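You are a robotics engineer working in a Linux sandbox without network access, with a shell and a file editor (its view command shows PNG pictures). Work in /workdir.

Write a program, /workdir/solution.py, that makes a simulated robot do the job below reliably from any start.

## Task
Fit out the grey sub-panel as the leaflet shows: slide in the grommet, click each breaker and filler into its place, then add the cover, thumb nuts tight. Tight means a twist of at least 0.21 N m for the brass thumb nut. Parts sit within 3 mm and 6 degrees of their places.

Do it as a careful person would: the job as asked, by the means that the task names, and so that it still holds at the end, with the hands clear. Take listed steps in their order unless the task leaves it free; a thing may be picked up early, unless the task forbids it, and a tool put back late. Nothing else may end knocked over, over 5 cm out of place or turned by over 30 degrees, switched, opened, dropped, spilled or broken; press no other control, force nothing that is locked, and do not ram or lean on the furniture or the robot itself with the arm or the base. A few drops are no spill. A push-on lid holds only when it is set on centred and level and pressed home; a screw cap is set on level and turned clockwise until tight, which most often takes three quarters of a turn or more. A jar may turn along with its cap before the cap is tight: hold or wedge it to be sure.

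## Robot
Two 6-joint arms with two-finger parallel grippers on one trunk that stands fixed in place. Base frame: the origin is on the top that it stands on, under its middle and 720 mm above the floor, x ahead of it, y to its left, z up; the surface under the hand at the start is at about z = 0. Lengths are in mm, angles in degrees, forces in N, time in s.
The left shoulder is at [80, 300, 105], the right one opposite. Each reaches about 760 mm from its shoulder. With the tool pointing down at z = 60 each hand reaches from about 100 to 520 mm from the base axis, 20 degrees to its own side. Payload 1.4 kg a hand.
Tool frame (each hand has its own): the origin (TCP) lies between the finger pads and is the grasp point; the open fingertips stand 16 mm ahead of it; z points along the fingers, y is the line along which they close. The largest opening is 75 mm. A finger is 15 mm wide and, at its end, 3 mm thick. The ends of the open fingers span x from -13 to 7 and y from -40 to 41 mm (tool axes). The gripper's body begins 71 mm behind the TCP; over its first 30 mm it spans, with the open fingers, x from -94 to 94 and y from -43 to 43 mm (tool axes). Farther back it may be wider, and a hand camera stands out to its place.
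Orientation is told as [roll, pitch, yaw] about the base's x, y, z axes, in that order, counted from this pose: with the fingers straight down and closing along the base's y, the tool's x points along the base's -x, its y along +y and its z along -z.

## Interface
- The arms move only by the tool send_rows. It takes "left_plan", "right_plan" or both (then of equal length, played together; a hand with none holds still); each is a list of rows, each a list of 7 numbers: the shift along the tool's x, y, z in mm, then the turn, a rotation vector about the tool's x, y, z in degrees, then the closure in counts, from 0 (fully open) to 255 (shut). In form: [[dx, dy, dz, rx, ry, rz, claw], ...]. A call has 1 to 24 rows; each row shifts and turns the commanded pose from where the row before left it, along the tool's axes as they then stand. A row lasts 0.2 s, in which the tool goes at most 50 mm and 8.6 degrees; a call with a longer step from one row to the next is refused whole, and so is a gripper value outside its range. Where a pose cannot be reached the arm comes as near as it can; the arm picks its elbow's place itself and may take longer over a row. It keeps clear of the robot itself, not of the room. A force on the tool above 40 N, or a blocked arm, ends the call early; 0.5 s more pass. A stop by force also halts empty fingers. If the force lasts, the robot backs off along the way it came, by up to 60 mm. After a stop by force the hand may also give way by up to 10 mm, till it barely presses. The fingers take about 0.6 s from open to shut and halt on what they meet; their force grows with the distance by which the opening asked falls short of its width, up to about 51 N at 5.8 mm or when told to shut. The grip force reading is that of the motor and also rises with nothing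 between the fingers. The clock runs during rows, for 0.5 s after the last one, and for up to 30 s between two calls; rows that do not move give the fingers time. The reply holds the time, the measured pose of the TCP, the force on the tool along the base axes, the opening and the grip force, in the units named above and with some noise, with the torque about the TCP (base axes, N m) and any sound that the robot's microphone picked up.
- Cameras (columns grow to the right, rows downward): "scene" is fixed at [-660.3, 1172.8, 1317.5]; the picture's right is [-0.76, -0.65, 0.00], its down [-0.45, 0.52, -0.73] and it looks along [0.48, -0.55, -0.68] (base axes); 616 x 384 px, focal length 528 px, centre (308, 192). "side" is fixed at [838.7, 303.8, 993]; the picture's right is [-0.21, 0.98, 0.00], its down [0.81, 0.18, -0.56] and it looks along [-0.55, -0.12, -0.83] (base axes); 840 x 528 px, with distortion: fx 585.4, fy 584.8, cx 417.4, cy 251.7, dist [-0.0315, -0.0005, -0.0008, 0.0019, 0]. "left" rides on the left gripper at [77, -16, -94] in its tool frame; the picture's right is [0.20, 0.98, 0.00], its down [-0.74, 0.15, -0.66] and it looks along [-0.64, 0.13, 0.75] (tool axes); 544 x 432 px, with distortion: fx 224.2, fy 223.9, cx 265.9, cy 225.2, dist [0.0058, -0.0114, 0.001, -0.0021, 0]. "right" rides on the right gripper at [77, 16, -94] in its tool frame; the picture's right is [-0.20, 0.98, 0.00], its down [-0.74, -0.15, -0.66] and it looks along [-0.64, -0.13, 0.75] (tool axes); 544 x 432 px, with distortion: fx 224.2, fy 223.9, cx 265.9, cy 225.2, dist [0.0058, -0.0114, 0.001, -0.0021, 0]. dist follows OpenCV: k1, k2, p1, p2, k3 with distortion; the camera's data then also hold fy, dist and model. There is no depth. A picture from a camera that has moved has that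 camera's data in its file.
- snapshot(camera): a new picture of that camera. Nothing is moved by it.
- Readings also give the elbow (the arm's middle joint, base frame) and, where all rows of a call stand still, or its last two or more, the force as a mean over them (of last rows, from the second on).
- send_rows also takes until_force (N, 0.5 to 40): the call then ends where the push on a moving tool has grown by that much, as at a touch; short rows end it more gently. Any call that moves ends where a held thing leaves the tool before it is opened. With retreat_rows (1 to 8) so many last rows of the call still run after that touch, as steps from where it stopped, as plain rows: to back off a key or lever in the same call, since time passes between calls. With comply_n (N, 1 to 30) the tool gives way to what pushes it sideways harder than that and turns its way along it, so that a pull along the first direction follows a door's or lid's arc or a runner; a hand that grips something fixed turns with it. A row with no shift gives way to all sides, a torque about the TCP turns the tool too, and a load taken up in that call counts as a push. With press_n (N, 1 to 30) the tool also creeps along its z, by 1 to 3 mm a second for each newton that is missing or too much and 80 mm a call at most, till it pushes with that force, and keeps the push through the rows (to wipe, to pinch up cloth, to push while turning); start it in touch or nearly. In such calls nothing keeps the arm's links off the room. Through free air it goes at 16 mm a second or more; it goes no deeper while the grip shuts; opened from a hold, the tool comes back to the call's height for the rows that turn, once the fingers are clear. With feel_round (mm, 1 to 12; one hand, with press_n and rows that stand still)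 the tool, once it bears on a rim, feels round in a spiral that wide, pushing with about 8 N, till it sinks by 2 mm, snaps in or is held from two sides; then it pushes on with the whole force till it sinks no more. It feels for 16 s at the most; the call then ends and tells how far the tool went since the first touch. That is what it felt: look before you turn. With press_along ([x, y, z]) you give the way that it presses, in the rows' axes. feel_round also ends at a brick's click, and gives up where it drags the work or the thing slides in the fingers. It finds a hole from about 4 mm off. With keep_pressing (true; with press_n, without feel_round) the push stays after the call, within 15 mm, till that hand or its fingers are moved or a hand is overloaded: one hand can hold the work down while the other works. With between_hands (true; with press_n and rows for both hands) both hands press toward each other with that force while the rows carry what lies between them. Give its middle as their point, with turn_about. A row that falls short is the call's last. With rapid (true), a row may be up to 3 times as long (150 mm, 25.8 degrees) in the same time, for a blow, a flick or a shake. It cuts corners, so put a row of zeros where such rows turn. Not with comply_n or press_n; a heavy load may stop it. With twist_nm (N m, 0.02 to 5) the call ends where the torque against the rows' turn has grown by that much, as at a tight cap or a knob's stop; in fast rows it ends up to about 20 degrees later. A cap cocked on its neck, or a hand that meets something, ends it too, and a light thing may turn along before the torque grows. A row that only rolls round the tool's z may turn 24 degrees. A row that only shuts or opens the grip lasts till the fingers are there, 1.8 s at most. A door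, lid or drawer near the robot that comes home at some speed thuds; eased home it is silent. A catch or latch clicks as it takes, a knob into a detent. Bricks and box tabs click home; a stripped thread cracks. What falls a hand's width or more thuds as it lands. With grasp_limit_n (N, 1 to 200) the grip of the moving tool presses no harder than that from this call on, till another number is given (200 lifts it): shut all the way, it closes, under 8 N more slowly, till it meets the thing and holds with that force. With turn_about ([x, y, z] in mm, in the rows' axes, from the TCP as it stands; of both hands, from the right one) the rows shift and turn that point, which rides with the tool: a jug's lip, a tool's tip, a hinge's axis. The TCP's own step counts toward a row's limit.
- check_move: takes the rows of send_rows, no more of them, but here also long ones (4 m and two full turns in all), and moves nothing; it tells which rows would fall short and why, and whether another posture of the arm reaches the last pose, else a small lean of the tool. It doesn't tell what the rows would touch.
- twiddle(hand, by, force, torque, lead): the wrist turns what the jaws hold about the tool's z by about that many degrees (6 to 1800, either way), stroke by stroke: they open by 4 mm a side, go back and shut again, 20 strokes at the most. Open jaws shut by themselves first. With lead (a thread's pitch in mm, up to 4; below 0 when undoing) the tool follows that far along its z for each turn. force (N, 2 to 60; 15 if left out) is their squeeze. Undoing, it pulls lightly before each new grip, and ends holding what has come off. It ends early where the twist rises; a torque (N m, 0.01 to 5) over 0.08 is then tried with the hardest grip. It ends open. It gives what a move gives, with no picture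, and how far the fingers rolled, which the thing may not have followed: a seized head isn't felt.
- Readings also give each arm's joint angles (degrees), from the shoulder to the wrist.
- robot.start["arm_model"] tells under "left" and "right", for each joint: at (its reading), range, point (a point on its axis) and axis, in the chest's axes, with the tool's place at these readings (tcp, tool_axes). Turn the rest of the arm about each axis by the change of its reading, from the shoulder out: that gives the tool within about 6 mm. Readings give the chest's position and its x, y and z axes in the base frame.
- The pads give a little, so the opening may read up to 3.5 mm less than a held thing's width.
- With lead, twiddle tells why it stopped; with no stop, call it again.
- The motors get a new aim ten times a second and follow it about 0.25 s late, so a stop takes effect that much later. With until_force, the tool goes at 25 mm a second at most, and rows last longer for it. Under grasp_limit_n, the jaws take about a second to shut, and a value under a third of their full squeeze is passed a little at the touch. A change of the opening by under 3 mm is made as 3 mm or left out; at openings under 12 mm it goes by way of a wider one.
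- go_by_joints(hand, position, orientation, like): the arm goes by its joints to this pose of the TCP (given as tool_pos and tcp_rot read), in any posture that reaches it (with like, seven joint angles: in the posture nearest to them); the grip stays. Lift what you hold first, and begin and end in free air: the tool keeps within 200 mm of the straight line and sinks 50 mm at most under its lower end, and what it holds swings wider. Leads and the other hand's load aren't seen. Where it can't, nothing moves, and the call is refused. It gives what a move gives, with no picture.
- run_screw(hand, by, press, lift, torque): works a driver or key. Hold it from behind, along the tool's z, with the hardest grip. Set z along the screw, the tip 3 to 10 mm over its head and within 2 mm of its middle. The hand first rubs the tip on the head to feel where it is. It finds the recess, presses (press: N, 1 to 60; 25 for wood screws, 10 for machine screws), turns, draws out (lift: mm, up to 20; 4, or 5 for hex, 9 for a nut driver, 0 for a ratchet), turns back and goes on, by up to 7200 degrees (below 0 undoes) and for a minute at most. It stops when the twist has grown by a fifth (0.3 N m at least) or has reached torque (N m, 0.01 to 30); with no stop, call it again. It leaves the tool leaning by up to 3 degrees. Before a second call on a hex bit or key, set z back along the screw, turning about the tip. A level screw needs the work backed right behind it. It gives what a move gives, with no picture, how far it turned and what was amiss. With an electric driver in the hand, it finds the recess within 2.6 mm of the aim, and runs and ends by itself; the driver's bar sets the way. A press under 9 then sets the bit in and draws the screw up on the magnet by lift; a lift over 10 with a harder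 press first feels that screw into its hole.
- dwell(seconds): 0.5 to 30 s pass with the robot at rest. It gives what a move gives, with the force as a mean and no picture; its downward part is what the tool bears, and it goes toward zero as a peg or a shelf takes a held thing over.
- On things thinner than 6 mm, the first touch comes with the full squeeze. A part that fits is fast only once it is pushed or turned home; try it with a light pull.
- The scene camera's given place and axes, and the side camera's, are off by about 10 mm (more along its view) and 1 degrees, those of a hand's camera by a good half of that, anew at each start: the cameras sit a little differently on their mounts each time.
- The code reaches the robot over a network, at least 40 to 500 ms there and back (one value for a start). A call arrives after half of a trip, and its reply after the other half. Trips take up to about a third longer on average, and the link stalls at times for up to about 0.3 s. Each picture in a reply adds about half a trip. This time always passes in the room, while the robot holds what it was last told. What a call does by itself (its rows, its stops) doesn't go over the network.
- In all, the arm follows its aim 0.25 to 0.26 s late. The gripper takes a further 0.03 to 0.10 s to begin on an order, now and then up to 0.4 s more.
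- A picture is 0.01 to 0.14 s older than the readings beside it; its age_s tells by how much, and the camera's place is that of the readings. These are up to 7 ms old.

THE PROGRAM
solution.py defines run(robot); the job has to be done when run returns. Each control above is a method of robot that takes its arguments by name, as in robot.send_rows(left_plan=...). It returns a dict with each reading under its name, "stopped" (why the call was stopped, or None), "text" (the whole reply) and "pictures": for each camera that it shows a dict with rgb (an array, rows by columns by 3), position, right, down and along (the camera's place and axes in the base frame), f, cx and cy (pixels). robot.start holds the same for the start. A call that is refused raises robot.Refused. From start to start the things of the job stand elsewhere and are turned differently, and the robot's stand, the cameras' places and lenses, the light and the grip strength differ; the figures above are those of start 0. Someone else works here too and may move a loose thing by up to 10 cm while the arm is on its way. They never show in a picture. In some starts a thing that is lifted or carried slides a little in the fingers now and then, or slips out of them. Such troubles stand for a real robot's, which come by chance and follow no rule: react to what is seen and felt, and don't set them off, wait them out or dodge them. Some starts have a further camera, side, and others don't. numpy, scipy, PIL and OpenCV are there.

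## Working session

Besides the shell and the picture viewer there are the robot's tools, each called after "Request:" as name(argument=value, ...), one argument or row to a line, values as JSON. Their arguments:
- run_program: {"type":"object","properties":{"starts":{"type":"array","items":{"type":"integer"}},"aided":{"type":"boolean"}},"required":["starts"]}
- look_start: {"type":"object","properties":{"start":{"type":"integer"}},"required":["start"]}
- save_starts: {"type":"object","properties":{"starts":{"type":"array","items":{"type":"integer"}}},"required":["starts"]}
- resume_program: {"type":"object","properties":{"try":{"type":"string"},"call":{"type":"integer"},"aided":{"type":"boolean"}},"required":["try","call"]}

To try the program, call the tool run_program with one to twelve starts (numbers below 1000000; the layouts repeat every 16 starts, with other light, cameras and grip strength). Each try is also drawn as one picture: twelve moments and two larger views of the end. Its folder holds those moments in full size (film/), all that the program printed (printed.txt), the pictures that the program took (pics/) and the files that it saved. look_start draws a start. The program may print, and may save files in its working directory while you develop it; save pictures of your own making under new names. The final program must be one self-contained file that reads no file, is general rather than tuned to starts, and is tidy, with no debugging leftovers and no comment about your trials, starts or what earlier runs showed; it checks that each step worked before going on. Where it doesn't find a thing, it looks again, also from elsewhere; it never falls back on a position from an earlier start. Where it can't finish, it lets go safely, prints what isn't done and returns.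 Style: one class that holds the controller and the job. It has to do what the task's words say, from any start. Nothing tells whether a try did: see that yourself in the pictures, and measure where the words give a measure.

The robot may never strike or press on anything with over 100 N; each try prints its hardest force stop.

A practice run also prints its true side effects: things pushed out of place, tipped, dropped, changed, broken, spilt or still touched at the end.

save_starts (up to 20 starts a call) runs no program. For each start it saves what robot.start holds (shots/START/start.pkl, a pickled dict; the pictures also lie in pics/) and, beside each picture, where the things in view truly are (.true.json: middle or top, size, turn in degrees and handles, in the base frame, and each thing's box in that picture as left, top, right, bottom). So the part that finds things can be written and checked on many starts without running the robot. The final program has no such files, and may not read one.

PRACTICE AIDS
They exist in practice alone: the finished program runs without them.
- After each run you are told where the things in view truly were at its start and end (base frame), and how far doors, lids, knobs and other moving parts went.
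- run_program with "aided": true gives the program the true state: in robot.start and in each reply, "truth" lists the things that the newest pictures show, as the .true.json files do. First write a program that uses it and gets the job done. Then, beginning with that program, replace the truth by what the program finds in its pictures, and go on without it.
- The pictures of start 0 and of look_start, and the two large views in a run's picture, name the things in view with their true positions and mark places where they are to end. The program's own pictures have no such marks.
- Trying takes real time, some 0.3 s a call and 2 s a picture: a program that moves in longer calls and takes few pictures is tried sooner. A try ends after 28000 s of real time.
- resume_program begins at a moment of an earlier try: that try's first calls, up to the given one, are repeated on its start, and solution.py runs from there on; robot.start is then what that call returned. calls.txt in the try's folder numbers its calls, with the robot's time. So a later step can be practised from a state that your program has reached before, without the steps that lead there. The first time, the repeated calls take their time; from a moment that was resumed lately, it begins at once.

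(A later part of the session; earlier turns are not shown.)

View /workdir/v/a.png

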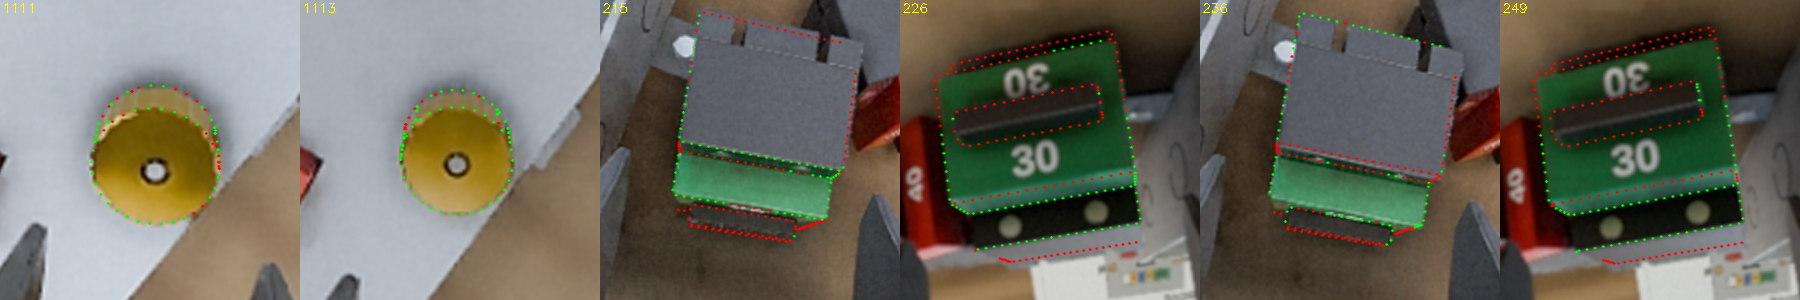

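```bash
cd /workdir; ls; wc -l src/*; cat src/j_job.py
```

```text
bases.pkl
build.py
cal0.pkl
cal1.pkl
cal10.pkl
cal11.pkl
cal12.pkl
cal2.pkl
cal5.pkl
cal6.pkl
cal9.pkl
ck
colours.pkl
dat.py
dev.py
devbase.py
e1.py
e2.py
e3.py
e4.py
e5.py
e6.py
e60.py
e61.py
e62.py
e63.py
e64.py
e65.py
e66.py
e67.py
e68.py
e69.py
e70.py
e71.py
e72.py
e73.py
e74.py
e75.py
e76.py
e77.py
e78.py
e80.py
e81.py
e82.py
e83.py
e84.py
ed.py
ev.sh
gather.py
lg.py
lk
log.txt
mc
mc0.txt
mc1.txt
mc2.txt
meas.pkl
mon.txt
mos.py
o0.txt
o1.txt
o2.txt
okbad.pkl
old
ov
ovs.py
par.sh
pics
pix.npy
pix2.npy
routes.pkl
rp.py
runs
shots
solution.py
src
start0
t1.py
t10.py
t100.py
t101.py
t102.py
t103.py
t104.py
t105.py
t106.py
t107.py
t108.py
t109.py
t11.py
t110.py
t111.py
t112.py
t113.py
t114.py
t115.py
t12.py
t13.py
t14.py
t15.py
t16.py
t17.py
t17b.py
t18.py
t19.py
t2.py
t20.py
t21.py
t22.py
t23.py
t24.py
t25.py
t26.py
t27.py
t28.py
t29.py
t3.py
t30.py
t31.py
t32.py
t33.py
t34.py
t35.py
t36.py
t37.py
t38.py
t39.py
t4.py
t40.py
t41.py
t42.py
t43.py
t44.py
t45.py
t46.py
t47.py
t48.py
t49.py
t5.py
t50.py
t51.py
t52.py
t53.py
t54.py
t55.py
t56.py
t57.py
t58.py
t59.py
t6.py
t60.py
t61.py
t62.py
t63.py
t64.py
t65.py
t66.py
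t67.py
t68.py
t69.py
t7.py
t70.py
t71.py
t72.py
t73.py
t74.py
t75.py
t76.py
t77.py
t78.py
t79.py
t8.py
t80.py
t81.py
t82.py
t83.py
t84.py
t85.py
t86.py
t87.py
t88.py
t89.py
t9.py
t90.py
t91.py
t92.py
t93.py
t94.py
t95.py
t96.py
t97.py
t98.py
t99.py
truth.py
v
vw.py
wr.pkl
x1.py
x10.py
x11.py
x12.py
x13.py
x2.py
x3.py
x4.py
x5.py
x6.py
x7.py
x8.py
x9.py
zm.py
zz.py
   120 src/a_geom.py
   361 src/b_shapes.py
   236 src/c_sight.py
   150 src/c_stray.py
   169 src/d_filter.py
   222 src/e_look.py
   225 src/f_move.py
   158 src/g_plan.py
   179 src/h_survey.py
   122 src/i_handle.py
   230 src/j_job.py
    18 src/z_run.py
  2190 total

    # The job.

    def goals(self, place):
        """The two poses in which a part fits its place."""
        return self.panel.pose @ place.pose @ turn(Z, np.array([0, 180]))

    def goal(self, place, thing):
        """The pose in its place that is nearest to the thing's."""
        poses = self.goals(place)
        if thing.kind == "nut":
            return nudge(poses[0], (0, 0, 0, 0, 0, twist_between(poses[0], thing.pose)[5]))
        return max(poses, key=lambda pose: pose[:3, X] @ thing.pose[:3, X])

    def height(self, arm, place):
        """How far the load is above its place."""
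        return (arm.load.pose - self.goal(place, arm.load))[Z, 3]

    def rub(self, arm):
        """Rub the load round on its place, lightly; the soft arm makes little of the circle that it is sent."""
        circle = 6 * turn(Z, np.arange(0, 361, 30))[:, :3, X]
        steps = np.diff(circle, axis=0, prepend=0, append=0)
        self.press(arm, 3, len(steps), np.pad(steps, ((0, 0), (0, 3))))

    def push_home(self, arm, place):
        """Press the load into its place, and ease off. True if it is home: a breaker by its click, the rest by their height."""
        if place.kind in POLES:
            for force, count in ((12, 5), (30, 8), (30, 14)):
                if not self.clicked:
                    upright = twist_between(arm.load.pose, self.goal(place, arm.load)) * (0, 0, 0, 1, 1, 0)
                    self.press(arm, force, count, upright / count)
            for _ in range(2):
                if not self.clicked and self.height(arm, place) < place.entered:
                    self.glide(arm, shift(z=-8) @ self.tool(arm), 0.1, until_force=8)
        elif place.kind != "nut" and self.height(arm, place) < place.entered:
            self.press(arm, 10, 5)
            for _ in range(3):
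                if self.height(arm, place) > 2:
                    self.relax(arm)
                    self.press(arm, 10, 5)
        low = self.height(arm, place) < place.home
        self.press(arm, 2, 5)
        return self.clicked if place.kind in POLES else low

    def enter(self, arm, place, goal):
        """Bring the load over its place and let it down, each time at the likeliest spot not yet tried, till it is home."""
        aside = shift(*self.panel.pose[:3, Y] * place.aside)
        self.bring(arm, aside @ goal, place.lift)
        self.clicked = False
        spots = np.transpose(grid(np.arange(-4, 4.1, 0.5), np.arange(-4, 4.1, 0.5)))
        odds, drift = np.exp(-norm(spots @ self.tool(arm)[:2, :2] / (2.5, 1.7)) ** 2), np.zeros(2)
        for _ in range(5 if place.kind in POLES else 12):
            self.check_room(arm, self.goal(place, arm.load))
            self.glide(arm, aside @ shift(z=place.level + 4) @ self.tool_for(arm, self.goal(place, arm.load)), until_force=15)
            self.measure_load(self.look(arm))
            aim, goal = spots[odds.argmax()] - drift, self.goal(place, arm.load)
            self.settle(arm, shift(*aim, place.level) @ self.tool_for(arm, goal), 1.0, 6)
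            self.press(arm, 4, 3 + int(place.level / 3.5))
            landed = twist_between(goal, arm.load.pose)[:2]
            if self.height(arm, place) > place.entered:
                self.rub(arm)
            if self.push_home(arm, place):
                return
            odds *= 1 - 0.9 * np.exp(-(norm(spots - landed) / (1.3 if place.kind in POLES else 1)) ** 2)
            drift = (drift + np.clip(landed - aim, -1.5, 1.5)) / 2
            self.glide(arm, shift(z=place.level + 8 - self.height(arm, place)) @ self.tool(arm), until_force=25)
            self.measure_load(self.glance(arm))
        raise RuntimeError(f"the {place.kind} does not go in")

    def strokes(self, arm, place):
        """The unbroken runs of tool poses through which the hand can turn a nut clockwise, all the way down its stud."""
        tools = self.goals(place)[0] @ turn(Z, np.arange(0, 360, 7.5)) @ GRASPS["nut"][0].tool
        low, high = (self.joints_for(arm, shift(z=height) @ tools) for height in (0.5, 9))
        good = np.flatnonzero((self.slack(arm, low) > 2) & (self.slack(arm, high) > 2))
        good = good[np.argsort(-low[good, 5])]
        good = good[self.clearance(arm, low[good], 42, [self.panel]) > 1] if len(good) else good
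        return [tools[run] for run in np.split(good, np.flatnonzero(np.diff(low[good, 5]) < -12) + 1) if len(run) > 4]

    def regrip(self, arm, way):
        """Take the nut anew at the start of a stroke. Fingers that meet something on their way back come down from above."""
        start = self.links(arm, way[0])[6]
        self.set_fingers(arm, 42)
        try:
            self.follow(arm, list(way[way[:, 5] > arm.joints[5] + 2][::-1]), 1)
            self.settle(arm, start, 1.5, 2)
        except RuntimeError:
            self.relax(arm)
            self.glide(arm, shift(z=30) @ self.tool(arm))
            self.travel(arm, self.eased(arm, shift(z=30) @ start)[0])
            self.glide(arm, start, until_force=15)
            self.settle(arm, start, 1.5, 2)
        self.set_fingers(arm, 0)

    def tighten(self, arm, friction):
        """Turn on in small steps for as long as the nut resists. True once it is tight."""
        most = 0
        for step in range(30):
            if self.slack(arm, arm.joints) < 2 or step > 8 and most < 0.1:
                break
            twist = self.send(arm, [(0, 0, 0, 0, 0, 3), np.zeros(6), np.zeros(6)])[arm.name + "_moment"][Z] - friction
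            if min(twist, most + 0.12) > TIGHT:
                print(f"A nut is tight, at {twist:.2f} N m.")
                return True
            most = max(most, twist)
        return False

    def screw_down(self, arm, place):
        """Run the nut that the hand holds down its stud, stroke by stroke, and tighten it. One that won't run stays in the hand."""
        height, nut, turned, frictions = self.height(arm, place), arm.load, 0, [0.05]
        stroke = max(self.strokes(arm, place), key=lambda tools: (tools[:, :3, X] @ self.tool(arm)[:3, X]).max())
        arm.load = None
        while turned < 2 * THREAD_TURN:
            way = self.joints_for(arm, shift(z=max(height - THREAD_PITCH * turned / 360, 0.5)) @ stroke)
            if turned:
                self.regrip(arm, way)
            if not 22 < arm.width < 30:
                self.doubt(nut)
                raise RuntimeError("the nut is not on its stud")
            start, options = arm.joints[5], {"press_n": 3} if turned < 360 else {}
            reply = self.follow(arm, list(way[way[:, 5] < start - 2]), 1, twist_nm=0.2, **options)
            turned += max(start - arm.joints[5], 30)
            if not reply["stopped"]:
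                frictions.append(reply[arm.name + "_moment"][Z])
            elif self.tighten(arm, max(np.median(frictions), 0)):
                return
        arm.load = nut
        raise RuntimeError("the nut does not get tight")

    def fit_in(self, move, place):
        """Put the load into its place; from then on it is a part of the panel."""
        arm, thing = move.arm, move.arm.load
        self.enter(arm, place, move.pose)
        pose = self.goal(place, thing)
        if place.kind == "nut":
            self.screw_down(arm, place)
        self.let_go(arm, move.hold.width + 10)
        self.check_place(arm, thing, pose)
        self.panel.shape = shape(self.panel.shape.boxes + placed(inverse(self.panel.pose) @ pose, thing.shape.boxes))
        self.done += 1

    def check_place(self, arm, thing, pose):
        """Raise unless a picture, or a second one from higher up, shows the thing in its place."""
        for again in (False, True):
            if again:
                self.glide(arm, shift(z=30) @ self.tool(arm))
            view = self.look(arm) if again else self.glance(arm)
            fit = self.fit(view, thing, pose, pose, np.diag(np.square([3, 3, 4, 3, 3, 3])))
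            if fit and fit.share > 0.42 and self.colours_of(view, thing, pose)[0] > 0.6:
                miss = twist_between(pose, fit.pose)
                if norm(miss[:3]) < 3.5 and norm(miss[3:]) < 6:
                    return
        self.doubt(thing)
        raise RuntimeError(f"the {thing.kind} is not in its place")

    def make_room(self, place, things):
        """No part can be brought to the place as things stand: move one of them, or what crowds it or the place.

        If nothing can be moved, the parts are looked for anew."""
        holds, goals = [hold for hold in GRASPS[place.kind] if hold.fits], self.goals(place)
        costs = [self.station_costs(arm, things[0], goal, holds, place.lift, place.level) for arm in self.arms for goal in goals]
        centres = [thing.pose[:3, 3] for thing in things] if np.isfinite(costs).any() else [goals[0, :3, 3]]
        loose = [(norm(centres - thing.pose[:3, 3]).min() - thing.shape.radius, thing) for thing in self.things if thing.kind in GRASPS]
        for distance, thing in sorted(loose, key=lambda pair: pair[0] * self.random.uniform(0.7, 1.3)):
            if distance < 130:
                move = not any(thing is other for other in things) and self.plan(thing, None, spare=True)
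                if move:
                    self.take(move)
                    return self.set_down(move)
                move = self.plan_shove(thing)
                if move:
                    return self.shove(move)
        for thing in things:
            self.doubt(thing)
        raise RuntimeError(f"no way is found to bring a {place.kind} to its place")

    def astray(self):
        """The things that have fallen askew or into the panel."""
        return [thing for thing in self.sure() if thing.kind in GRASPS and (
            thing.stray or (np.abs(carry(inverse(self.panel.pose) @ thing.pose, thing.shape.middle[None])[0, :2]) < (108, 125)).all())]

    def advance(self, place):
        """One move toward filling a place. What has gone astray is seen to first."""
        self.search(place.kind)
        astray = self.astray()[:1]
        things = astray or [thing for thing in self.things if thing.kind == place.kind and thing.sightings and not thing.misses]
        if not things:
            raise RuntimeError(f"no {place.kind} is found")
        tries = [(place, False), (place, True)] * (things[0].kind == place.kind) + [(None, True)] * len(astray)
        for aim, spare in tries:
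            moves = [move for thing in things if len(thing.failures) < 4 and (move := self.plan(thing, aim, spare))]
            if moves:
                move = min(moves, key=lambda move: move.cost)
                self.take(move)
                return self.fit_in(move, place) if move.last else self.set_down(move)
        return self.make_room(place, things)

    def tidy_hand(self, arm):
        """After a trouble, get a hand into free air and its load onto the table."""
        self.relax(arm)
        self.withdraw(arm, blind=True)
        if arm.load:
            self.measure_load(self.glance(arm))
            self.set_down(self.plan_set_down(arm))

    def persist(self, step, tries):
        """Take a step, and after a trouble tidy up and take it again, so many times at the most."""
        for tried in range(tries):
            try:
                if tried and self.working:
                    self.tidy_hand(self.working)
                return step()
            except self.troubles as trouble:
                if tried == tries - 1:
                    raise
                print(f"Trouble: {trouble}.")

    def fill(self, place):
        """Make moves till a place is filled."""
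        done = self.done
        for _ in range(10):
            self.advance(place)
            if self.done > done:
                return
        raise RuntimeError(f"the {place.kind} does not get to its place")

    def work(self):
        self.persist(self.survey, 3)
        for place in PLACES:
            self.persist(lambda: self.fill(place), 20)
        self.persist(self.park_both, 3)
```

```bash
cd /workdir; cat src/i_handle.py
```

```text
    # Taking and leaving things.

    def check_load(self, arm):
        """Raise if what the hand held is gone."""
        if arm.load and arm.width < arm.load.width - 7:
            thing, arm.load = arm.load, None
            self.doubt(thing)
            raise RuntimeError(f"the {thing.kind} has slipped out of the fingers")

    def measure_load(self, view):
        """Measure how the held thing lies in the fingers. It is trusted to lie as it did unless it has clearly slid."""
        arm, thing = view.arm, view.arm.load
        tool = self.tool(arm)
        lever = np.eye(6)
        lever[:3, 3:] = np.radians(np.cross(np.eye(3), thing.grip[:3, 3])).T
        lever = np.kron(np.eye(2), tool[:3, :3]) @ lever
        firm, loose = (lever @ np.diag(np.square((slide, 0.4, slide, 0.4, swing, 0.4))) @ lever.T
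                       for slide, swing in ((0.15, 0.1), (5, 8)))
        fit, edges = self.fit(view, thing, thing.pose, thing.pose, firm, 3), seen_edges(view, thing, thing.pose, [])
        if not fit:
            return False
        for start in (thing.pose, rough_align(view, edges, thing.pose, loose, (5, 3.5, 2.5, 2), self.random)):
            slid = self.fit(view, thing, start, thing.pose, loose)
            if slid and slid.share > fit.share + 0.12:
                fit = slid
        if fit.share > 0.45:
            thing.pose, thing.grip = fit.pose, inverse(tool) @ fit.pose
        return fit.share > 0.45

    def take(self, move):
        """Grip a thing, after a last look at it, and lift it."""
        arm, thing, hold = move.arm, move.thing, move.hold
        thing.failures.append(move.choice)
        self.engage(arm)
        self.travel(arm, self.eased(arm, thing.pose @ hold.tool @ shift(z=-BACK_OFF))[0], hold.opening)
        self.look(arm)
        if thing.misses or not any(other is thing for other in self.things):
            raise RuntimeError(f"the {thing.kind} is not where it was")
        self.glide(arm, thing.pose @ hold.tool @ shift(z=-BACK_OFF + 8))
        if self.glide(arm, thing.pose @ hold.tool @ shift(z=-3), until_force=20)["stopped"]:
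            self.doubt(thing)
            raise RuntimeError(f"the fingers have met something at the {thing.kind}")
        self.track(self.glance(arm), thing)
        if self.settle(arm, thing.pose @ hold.tool, 1.2, 4) > 5:
            raise RuntimeError(f"the fingers do not get to the {thing.kind}")
        self.set_fingers(arm, 0)
        if not -5 < arm.width - hold.width < 2.5:
            self.doubt(thing)
            self.set_fingers(arm, hold.opening)
            raise RuntimeError(f"the fingers do not hold the {thing.kind} as they should")
        thing.width, thing.grip = arm.width, centred(inverse(self.tool(arm)) @ thing.pose, inverse(hold.tool))
        self.forget(thing)
        arm.load, thing.held = thing, True
        self.glide(arm, shift(z=LIFT) @ self.tool(arm))

    def tool_for(self, arm, pose):
        """The tool's pose that brings its load to this one."""
        return pose @ inverse(arm.load.grip)

    def bring(self, arm, pose, lift):
        """Carry the load to a place above a pose, and look how it lies in the fingers there."""
        above = self.eased(arm, shift(z=lift) @ self.tool_for(arm, pose))[0]
        if np.isnan(above).any():
            raise RuntimeError(f"the {arm.name} arm cannot reach")
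        self.travel(arm, above)
        self.measure_load(self.look(arm))

    def check_room(self, arm, pose):
        """Raise if the load has slid so that the hand can't leave it at this pose."""
        joints = self.joints_for(arm, self.tool_for(arm, pose)[None])
        if self.slack(arm, joints)[0] < -1 or self.clearance(arm, joints, arm.width + 6, self.obstacles(None))[0] < -2:
            raise RuntimeError(f"the {arm.load.kind} lies badly in the fingers")

    def press(self, arm, force, count, steps=0):
        """Push straight down for some rows, which shift and turn by the steps along the base's axes."""
        self.move_by(arm, np.zeros((count, 6)) + steps, press_n=force, press_along=[*map(float, -self.tool(arm)[Z, :3])])

    def let_go(self, arm, opening):
        """Open the fingers and draw them back."""
        self.relax(arm)
        arm.load = None
        self.set_fingers(arm, opening)
        self.glide(arm, self.tool(arm) @ shift(z=-BACK_OFF))

    def set_down(self, move):
        """Leave the load on the table, and find it there again."""
        arm, kind = move.arm, move.arm.load.kind
        self.bring(arm, move.pose, LIFT)
        self.check_room(arm, shift(z=3) @ move.pose)
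        if self.glide(arm, shift(z=8) @ self.tool_for(arm, move.pose), until_force=15)["stopped"]:
            self.look(arm)
            raise RuntimeError(f"the {kind} has met something on its way down")
        self.settle(arm, shift(z=4) @ self.tool_for(arm, move.pose), 2, 2)
        self.press(arm, 3, 4)
        x, y, _, _, _, yaw = twist_between(move.pose, arm.load.pose)
        thing = self.add(arm, kind, settled(arm.load.shape, nudge(move.pose, (x, y, 0, 0, 0, yaw))), (3, 3, 3))
        thing.sightings, thing.votes, thing.held = 2, arm.load.votes, True
        self.let_go(arm, move.hold.opening)
        if not is_flat(thing.pose):
            self.doubt(thing)
        self.look(arm)

    def shove(self, move):
        """Push a thing along the table with the shut fingertips."""
        arm, thing, before = move.arm, move.thing, move.thing.pose[:3, 3]
        backed, start, _, end, _ = move.stations
        thing.failures = []
        self.engage(arm)
        self.travel(arm, self.joints_for(arm, backed), 0)
        self.look(arm)
        if thing.misses:
            raise RuntimeError(f"the {thing.kind} is not where it was")
        correction = shift(*thing.pose[:3, 3] - before)
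        self.glide(arm, correction @ backed @ shift(z=8))
        if not self.glide(arm, correction @ start @ shift(z=-3), until_force=15)["stopped"]:
            self.settle(arm, correction @ start, 2, 2)
            self.glide(arm, correction @ end, until_force=15)
            thing.pose = shift(*(self.tool(arm) - end)[:2, 3]) @ move.pose
        self.covariance[thing.states, thing.states] += np.square((10, 10, 15))
        self.doubt(thing)
        self.glide(arm, self.tool(arm) @ shift(z=-BACK_OFF))
```

```bash
cd /workdir; cat src/g_plan.py src/c_stray.py
```

```text
    # Planning which hand takes a thing how, and where it is set down on the way.

    def station_costs(self, arm, thing, pose, holds, lift, level):
        """The cost of taking or leaving the thing at a pose by each of the grasps; inf where that can't be done.

        The thing comes or goes by a lift, of which the first part is level."""
        grips = np.array([hold.tool for hold in holds])
        tools, openings = pose @ grips, np.array([hold.opening for hold in holds])
        obstacles = self.obstacles(None, thing)
        exact = self.joints_for(arm, np.stack([tools, shift(z=level) @ tools]))
        eased, leans = self.eased(arm, np.stack([tools @ shift(z=-BACK_OFF), shift(z=lift) @ tools]))
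        slack = self.slack(arm, exact).min(0)
        good = (slack > 1) & np.isfinite(eased).all((0, 2)) & (leans[0] <= 16)
        costs = np.full(len(holds), np.inf)
        if good.any():
            touch, backed, lifted, openings = exact[0, good], eased[0, good], eased[1, good], openings[good]
            widths = np.array([hold.width for hold in holds])[good]
            empty = self.clearance(arm, np.r_[touch, (touch + backed) / 2, backed], np.tile(openings, 3), obstacles)
            shut = self.clearance(arm, np.r_[touch, lifted], np.tile(widths, 2), obstacles)
            room = np.r_[empty, shut].reshape(5, -1).min(0)
            tips = carry(tools[good], np.array([(-7, 0, 16), (6, 0, 16)]))[..., Z].min(1)
            crowding = np.where(room > tips - 1.5, 0.3, 1) * 8 / room.clip(0.1)
            load = carry(self.links(arm, lifted)[:, 6] @ inverse(grips[good]), thing.shape.hull)
            before = room_around(carry(pose, thing.shape.hull), 0, obstacles).min()
            free = room_around(load, 0, obstacles).min(1) > (2 if level else min(2, before - 2))
            costs[good] = np.where((room > 1.5) & free, crowding + 3 / slack[good] + leans[:, good].sum(0) / 15, np.inf)
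        return costs

    def screwing_costs(self, arm, place, tools):
        """The cost of running down a nut that is set on at each of these tool poses: the shorter the stroke, the more."""
        costs = np.full(tools.shape[:-2], np.inf)
        for stroke in self.strokes(arm, place):
            costs[(tools[..., :3, X] @ stroke[:-1, :3, X].T).max(-1) > 0.995] = 150 / len(stroke)
        return costs

    def spots(self, thing, count, spare):
        """Random poses in which the thing could be left on the open table; if need be, also in unusual ways or as it is."""
        tumbles = [tumble for tumble, usual in TUMBLES[thing.kind] if usual or spare]
        tumbles += [flattened(thing.pose), *LEANS.get(thing.kind, [])] * spare
        rests = self.random.choice([resting(thing.kind, tumble) for tumble in tumbles], 4 * count)
        x, y, yaw = self.random.uniform((110, -450, 0), (480, 500, 360), (4 * count, 3)).T
        poses = shift(x, y + self.panel.pose[Y, 3]) @ turn(Z, yaw) @ rests
        obstacles, clear = self.obstacles(None, thing), []
        for part in np.array_split(poses, count // 50):
            outline = carry(part, thing.shape.footprint)
            outline[..., Z] = 2
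            clear.append((room_around(outline, 0, obstacles).min(1) > 24) & (room_around(outline, 15, [self.panel]).min(1) > 30))
        return poses[np.concatenate(clear)][:count]

    def plan(self, thing, place, spare=False):
        """The first move of the cheapest chain that brings the thing to its place, or with none out of the way."""
        holds = GRASPS[thing.kind] + (spare_grasps(thing, self.random) if spare else [])
        poses = np.concatenate([[thing.pose, *self.goals(place)] if place else [thing.pose], self.spots(thing, 700, spare)])
        middles, numbers = carry(poses, thing.shape.middle[None])[:, 0], np.arange(len(poses))
        is_goal = np.isin(numbers, (1, 2)) if place else norm(middles - middles[0]) > 150
        is_place = is_goal & bool(place)
        grips = np.array([hold.tool for hold in holds])
        costs = np.full((len(poses), len(self.arms), len(holds)), np.inf)
        possible = (poses[:, None, Z, :3] * grips[:, :3, Z]).sum(-1) < -0.65
        possible[is_place] &= [hold.fits for hold in holds]
        ups, tumbles = np.unique(poses[:, Z].round(2), axis=0, return_inverse=True)
        for a, arm in enumerate(self.arms):
            hand = arm.spheres[arm.spheres[:, 0] == 6]
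            lowest = (carry(grips, hand[:, 1:4]) @ ups[:, :3].T + ups[:, 3] - hand[:, 4:5]).min(1).T[tumbles.ravel()]
            p, h = np.nonzero(possible & (lowest > 1.5) & (norm(middles[:, :2] - (60, arm.side * SHOULDER_Y)) < 670)[:, None])
            slack = self.slack(arm, self.joints_for(arm, poses[p] @ grips[h]))
            costs[p, a, h] = np.where(slack > 1, 1 + 3 / slack.clip(1), np.inf)
        extra = np.zeros_like(costs) + [hold.cost for hold in holds]
        extra[is_place] += [hold.tilt / 5 for hold in holds]
        extra[1:] += (norm(middles[1:] - middles[0]) + norm(middles[1:] - middles[1]) * bool(place))[:, None, None] / 400
        extra[1:] += 8 * askew(thing.kind, poses[1:])[:, None, None]
        if place and place.kind == "nut":
            extra[is_place] += np.stack([self.screwing_costs(arm, place, poses[is_place, None] @ grips) for arm in self.arms], 1)
        for a, h in thing.failures:
            extra[0, a, h:h + 1] += 4 if thing.failures.count((a, h)) < 2 else np.inf
        checked = np.zeros(len(poses), bool)
        for trial in range(130):
            if trial == 110:
                costs[~checked] = np.inf
            total, steps = cheapest_chain((costs + extra).reshape(len(poses), -1), is_goal)
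            if not np.isfinite(total):
                break
            unchecked = [p for p in [0] + [p for _, p in steps[::-1]] if not checked[p]]
            if not unchecked:
                (a, h), p = divmod(steps[0][0], len(holds)), steps[0][1]
                barred = [end for end in (0, p) if not self.may_handle(self.arms[a], poses[end], holds[h])]
                if not barred:
                    return Record(thing=thing, arm=self.arms[a], hold=holds[h], choice=(a, h), pose=poses[p], last=is_place[p], cost=total)
                costs[barred, a, h] = np.inf
                continue
            p = unchecked[0]
            checked[p] = True
            for a, arm in enumerate(self.arms):
                left = np.flatnonzero(np.isfinite(costs[p, a]))
                if len(left):
                    heights = (place.lift, place.level) if is_place[p] else (LIFT, 0)
                    costs[p, a, left] = self.station_costs(arm, thing, poses[p], [holds[h] for h in left], *heights)
        return None

    def plan_set_down(self, arm):
        """A spot, a little away from here, at which the load can be left as it lies in the fingers."""
        thing = arm.load
        hold = Record(tool=inverse(thing.grip), width=thing.width, opening=min(thing.width + 16, OPEN_WIDTH))
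        poses = self.spots(thing, 2000, True)
        tools = poses @ hold.tool
        good = (tools[:, Z, Z] < -0.5) & (self.slack(arm, self.joints_for(arm, tools)) > 4)
        ways = np.abs(norm(tools[:, :3, 3] - self.tool(arm)[:3, 3]) - 160) + 300 * (1 - poses[:, Z, Z]) + 600 * askew(thing.kind, poses)
        for pose in poses[good][ways[good].argsort()[:80]]:
            cost = self.station_costs(arm, thing, shift(z=3) @ pose, [hold], LIFT, 0)[0]
            if np.isfinite(cost) and self.may_handle(arm, pose, hold):
                return Record(arm=arm, hold=hold, pose=pose)
        raise RuntimeError(f"there is no spot to leave the {thing.kind}")

    def pushing_hand(self, arm, thing, way, length):
        """The clearest poses of the shut hand for pushing a thing along a level way, and how clear they are."""
        obstacles, middle = self.obstacles(None, thing), middle_of(thing)
        back = middle - way * (200 - cast(middle - 200 * way, way[None], gather([thing]))[0][0])
        low, high = np.array([(-45, -45, -180, 7, 7), (45, 45, 180, 22, max(middle[Z], 10))])
        trials, best = self.random.uniform(low, high, (900, 5)), Record(room=-np.inf)
        for shrink in (0.1, 0.08, 0.06, 0.04, 0.02, 0):
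            roll, pitch, yaw, gap, height = trials.T
            starts = (shift(*(back[:2] - np.outer(gap, way[:2])).T, height) @ turn(X, roll) @ turn(Y, pitch) @ turn(Z, yaw)
                      @ DOWN @ shift(z=-16))
            ends = shift(*np.outer(way, length + gap - 5)) @ starts
            stations = [starts @ shift(z=-BACK_OFF), starts, (starts + ends) / 2, ends, ends @ shift(z=-BACK_OFF)]
            joints = self.joints_for(arm, np.stack(stations))
            good = np.flatnonzero(self.slack(arm, joints).min(0) > 2)[:100]
            if not len(good):
                break
            rooms = np.r_[self.clearance(arm, joints[:, good].reshape(-1, 6), 0, obstacles),
                          self.clearance(arm, joints[:2, good].reshape(-1, 6), 0, [thing])].reshape(7, -1).min(0)
            order = good[np.argsort(gap[good] / 10 + height[good] / 20 - rooms.clip(None, 6))[:6]]
            best = Record(room=rooms[good == order[0]][0], arm=arm, stations=[station[order[0]] for station in stations])
            nearby = self.random.choice(trials[order], 50) + self.random.normal(size=(50, 5)) * shrink * (high - low)
            trials = np.r_[trials[order], nearby.clip(low, high)]
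        return best

    def plan_shove(self, thing):
        """A push with the shut fingertips that brings a thing to where it is easier to take."""
        obstacles, pushes, shoves = self.obstacles(None, thing), [], []
        holds = [hold for hold in GRASPS[thing.kind] if (thing.pose @ hold.tool)[Z, Z] < -0.65]
        before = room_around(carry(thing.pose, thing.shape.hull), 0, obstacles).min()
        for heading, length in zip(*grid(np.arange(0, 360, 15), (45, 75, 110))):
            way = (self.panel.pose @ turn(Z, heading))[:3, X]
            poses = shift(*np.outer(way, np.linspace(10, length, 6))) @ thing.pose
            room = room_around(carry(poses, thing.shape.hull), 0, obstacles).min()
            if room > min(2, before - 2) and poses[-1, X, 3] > 50:
                chances = sum(np.isfinite(self.station_costs(arm, thing, poses[-1], holds, LIFT, 0)).sum() for arm in self.arms)
                merit = np.log(chances + 0.1) + min(room, 10) / 5 - length / 60 + self.random.random()
                pushes += [(merit, way, length, poses[-1])] * int(chances > 0)
        for _, way, length, pose in (8 * sorted(pushes, key=lambda push: -push[0]))[:24]:
            for shove in (self.pushing_hand(arm, thing, way, length) for arm in self.arms):
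                shove.thing, shove.pose = thing, pose
                shoves += [shove] * int(shove.room > 0 and self.allowed(shove.arm, shove.stations, 0))
            if any(shove.room > 4 for shove in shoves):
                break
        return max(shoves, key=lambda shove: shove.room, default=None)


# A thing that has fallen may lie anyhow, on anything. It is sought in many pictures at once.
SIDES = Rotation.random(400, random_state=0).as_matrix()[:, Z]
BEARINGS = 8
GROMMET_RINGS = np.concatenate([shift(x, 0, 18.5) @ turn(X, np.arange(0, 360, 360 / radius)) @ shift(z=radius)
                                for x in (-7, 7) for radius in (6, 11)])


def standing_out(form, edges, side):
    """How long each of a shape's edges looks from a side; zero where it is hidden, or where a face goes on across it."""
    across = np.cross(side, edges[:, 3:])
    eyes = edges[:, :3] + 500 * side + np.multiply.outer((0, -0.7, 0.7), across / norm(across)[:, None])
    depth, material, _ = np.reshape(cast(eyes.reshape(-1, 3), np.tile(-side, (3 * len(edges), 1)), form), (3, 3, -1))
    return norm(across) * (depth[0] > 499.5), (np.abs(depth[1] + depth[2] - 1000) > 0.6) | (material[1] != material[2])


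def skin(form):
    """Points on a shape's faces and edges, from its middle, and what share of them each stands for as seen from each side."""
    faces = []
    for frame, half, material in zip(form.frames, form.half, form.material):
        for axis, sign in itertools.product((X, Y, Z), (-1, 1)):
            counts = np.where(np.arange(3) == axis, 1, np.ceil(9 * half / form.radius))
            spots = np.transpose(grid(*((2 * np.arange(count) + 1) / count - 1 for count in counts))) + sign * np.eye(3)[axis]
            outward = sign * frame[:3, axis] * 4 * half.prod() / half[axis] / len(spots)
            faces += [(*point, *outward, material) for point in carry(frame, spots * half)]
    faces = np.array(faces)
    shows = np.array([cast(faces[:, :3] + 500 * side, np.tile(-side, (len(faces), 1)), form)[0] > 499.5 for side in SIDES])
    layers = sum(gaps(faces[:, :3], frame[None], half[None]) < 0.01 for frame, half in zip(form.frames, form.half))
    areas = (SIDES @ faces[:, 3:6].T).clip(0) * shows / layers
    outside = areas.any(0)
    rings = GROMMET_RINGS if form is SHAPES["grommet"] else GROMMET_RINGS[:0]
    edges = np.r_[form.edges, np.c_[rings[:, :3, 3], rings[:, :3, Y]]]
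    lengths, marked = np.swapaxes([standing_out(form, edges, side) for side in SIDES], 0, 1)
    lengths[:, :len(form.edges)] *= marked[:, :len(form.edges)]
    used = np.flatnonzero(lengths.mean(0) > 0.05)
    used = used[::len(used) // 150 * 2 + 1]
    return Record(faces=np.float32(faces[outside, :3] - form.middle), materials=faces[outside, 6].astype(int),
                  edges=np.float32(edges[used] - np.pad(form.middle, (0, 3))),
                  areas=areas[:, outside] / areas.sum(1).mean(), lengths=lengths[:, used] / lengths[:, used].sum(1).mean())


def bearing_of(normals):
    return np.round(np.arctan2(normals[..., Y], normals[..., X]) / np.pi * BEARINGS).astype(int) % BEARINGS


def fresh_edges(view, things, plain):
    """For each bearing, where the plain part of the picture has an edge that no thing accounts for; blurred and sharp."""
    colour = cv2.GaussianBlur(view.colour, (0, 0), 0.8)
    slopes = np.array(np.gradient(colour, axis=(1, 0))) / (colour[..., :1] + 0.15)
    angles = np.arange(BEARINGS) * np.pi / BEARINGS
    across = norm(np.tensordot(np.c_[np.cos(angles), np.sin(angles)].astype(np.float32), slopes, 1))
    edges = np.tanh((across - 2 * np.roll(across, BEARINGS // 2, 0)).clip(0) / 0.03) * plain
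    for thing in things:
        _, pixels, normals = edge_pixels(view, seen_edges(view, thing, thing.pose, things), thing.pose)
        for pixel, normal, bearing in zip(pixels, normals, bearing_of(normals)):
            ends = (pixel + np.outer((-3, 3), normal[::-1] * (1, -1))).round().astype(int).tolist()
            for near in (-1, 0, 1):
                cv2.line(edges[(bearing + near) % BEARINGS], *map(tuple, ends), 0, 4)
    return [np.float16([(cv2.GaussianBlur(layer, (0, 0), blur) - cv2.GaussianBlur(layer, (0, 0), 4 * blur + 4)) * (1 + blur / 2)
                        for layer in edges]) for blur in (3, 1)]


def find_clues(views, things, background):
    """For each view, maps of what speaks for a further thing: fresh edges, and for each material how much better its
    colours suit a pixel than those that the scenery there is seen to have. The leaflet's print tells nothing."""
    height, width = views[0].clear.shape
    pixels = np.transpose(grid(np.arange(1, width, 3.0), np.arange(1, height, 3.0)))
    patches = [chart(view, pixels, things + view.others + background) for view in views]
    usual = np.repeat(CLOUD_MATERIALS.T[:, None] * 10, 2, 1)
    for patch in patches:
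        np.add.at(usual, (patch.material, np.int8(patch.level > 0.5)), patch.clouds)
    usual /= usual.sum(-1, keepdims=True)
    for view, patch in zip(views, patches):
        plain = ~np.isin(patch.material, (NUMBER["other"], NUMBER["paper"]))
        depth = np.minimum(patch.depth, view.camera[Z, 3] / np.maximum(-patch.rays[:, Z], 0.01))
        expected = (patch.clouds * usual[patch.material, np.int8(patch.level > 0.5)]).sum(1, keepdims=True)
        fair = 1 / CLOUD_MATERIALS.sum(0)
        gain = np.log((patch.likeness * fair + 0.02) / (np.minimum(expected, fair) + 0.02)) * plain[:, None]
        maps = np.zeros((height // 3 + 1, width // 3 + 1, 2 + len(MATERIALS)), np.float32)
        maps[tuple((patch.pixels // 3).astype(int).T[::-1])] = np.c_[depth, plain, gain]
        plain = cv2.erode(np.kron(maps[..., 1], np.ones((3, 3), np.float32))[:height, :width], np.ones((5, 5)))
        yield Record(view=view, depth=maps[..., 0], gain=maps[..., 2:], edges=fresh_edges(view, things, plain))


def spot_in(clue, local):
    """The rows and columns at which points, told in the camera's frame, would show, and whether nothing hides them."""
    height, width = clue.view.clear.shape
    pixels = project(clue.view.lens, local) + 0.5
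    column, row = pixels[..., X].clip(0, width - 1).astype(int), pixels[..., Y].clip(0, height - 1).astype(int)
    return row, column, (local[..., Z] > 40) & (local[..., Z] < clue.depth[row // 3, column // 3] + 3)


def weigh(clues, surface, poses, sharp):
    """For each pose, summed over the views: the gain in colour, the share of the edges met, and the share that shows."""
    totals = np.zeros((3, len(poses)))
    for clue in clues:
        local = np.float32(inverse(clue.view.camera) @ poses)
        side = (np.einsum("nij,ni->nj", local[:, :3, :3], local[:, :3, 3]) @ SIDES.T).argmin(1)
        row, column, shows = spot_in(clue, carry(local, surface.faces))
        areas = shows * surface.areas[side]
        colour = clue.gain[row // 3, column // 3, surface.materials]
        points, along = carry(local, surface.edges[:, :3]), surface.edges[:, 3:] @ np.swapaxes(local[:, :3, :3], 1, 2)
        along = along[..., :2] * points[..., Z:] - points[..., :2] * along[..., Z:]
        row, column, shows = spot_in(clue, points)
        met = clue.edges[sharp][bearing_of(along[..., ::-1] * (-1, 1)), row, column]
        totals += (colour * areas).sum(1), (met * shows * surface.lengths[side]).sum(1), areas.sum(1)
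    return totals


def stray_trials(clues, kind, surface, last, reach, random):
    """Random poses of a thing's middle near its last one, turned the less the larger the thing is.

    Most have a bit of its material where the views agree on that colour."""
    form = SHAPES[kind]
    material, last = NUMBER.get(kind, form.material[0]), last @ shift(*form.middle)
    cells = np.transpose(grid(*(last[:2, 3:] + np.arange(-reach, reach, 6.0)), np.arange(5, 110, 6.0)))
    votes = np.zeros(len(cells))
    for clue in clues:
        row, column, shows = spot_in(clue, carry(inverse(clue.view.camera), cells))
        votes += clue.gain[row // 3, column // 3, material] * shows
    odds = votes.clip(1e-3) ** 3
    poses = shift(*random.choice(cells, 16000, p=odds / odds.sum()).T)
    poses[:, :3, :3] = Rotation.from_rotvec(random.normal(size=(len(poses), 3)) * (75 / form.radius) ** 2).as_matrix() @ last[:3, :3]
    poses = poses @ shift(*-random.choice(surface.faces[surface.materials == material], len(poses)).T)
    nearby = np.exp(-(4 * norm(cells[:, :2] - last[:2, 3]) / reach) ** 2)
    poses[::3, :3, 3] = random.choice(cells, len(poses[::3]), p=nearby / nearby.sum())
    return np.r_[[last], poses]


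def stray_pose(clues, kind, last, reach, things, random):
    """The pose in which a thing, lying among the others near its last pose, best explains the clues; and their weights there."""
    form, surface = SHAPES[kind], skin(SHAPES[kind])
    scale = np.repeat((form.radius**0.5 / 6, 15 / form.radius**0.5), 3)
    trials = stray_trials(clues, kind, surface, last, reach, random)[:, None]
    for keep, step in ((200, 5), (100, 4), (60, 3), (40, 3), (30, 2), (20, 2), (12, 1.5), (8, 1), (4, 1), (2, 0.7), (1, 0.4), (1, 0)):
        parts = np.array_split(trials.reshape(-1, 4, 4), 1 + trials.size // 8000)
        scores = np.concatenate([(1, 2, 0) @ weigh(clues, surface, part, step < 1.5) for part in parts]).reshape(len(trials), -1)
        scores -= (norm(trials[..., :2, 3] - last[:2, 3]) / 120) ** 2
        best = np.argsort(-scores.max(1))[:4 * keep]
        poses, scores = trials[best, scores[best].argmax(1)], scores[best].max(1)
        points = carry(poses @ shift(*-form.middle), form.hull)
        gap = np.minimum(room_around(points, 0, things), points[..., Z]).min(1)
        buried = room_around(poses[:, :3, 3], 0, things) < -step
        best = np.argsort((np.abs(gap) - 3 - 2 * step).clip(0) + 20 * buried - scores)[:keep]
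        twists = random.normal(size=(min(2400 // keep, 200), 6)) * scale * step
        flips = random.choice(np.array([UPRIGHT, UPSIDE_DOWN, DOWN]), len(twists), p=(1, 0, 0) if kind == "cover" else (0.7, 0.15, 0.15))
        trials = np.array([np.r_[[pose], nudge(pose, twists) @ flips] for pose in poses[best]])
    colour, edges, showing = weigh(clues, surface, trials[0, :1], True)[:, 0]
    return Record(pose=trials[0, 0] @ shift(*-form.middle), colour=colour, edges=edges, showing=showing, gap=gap[best[0]])
```

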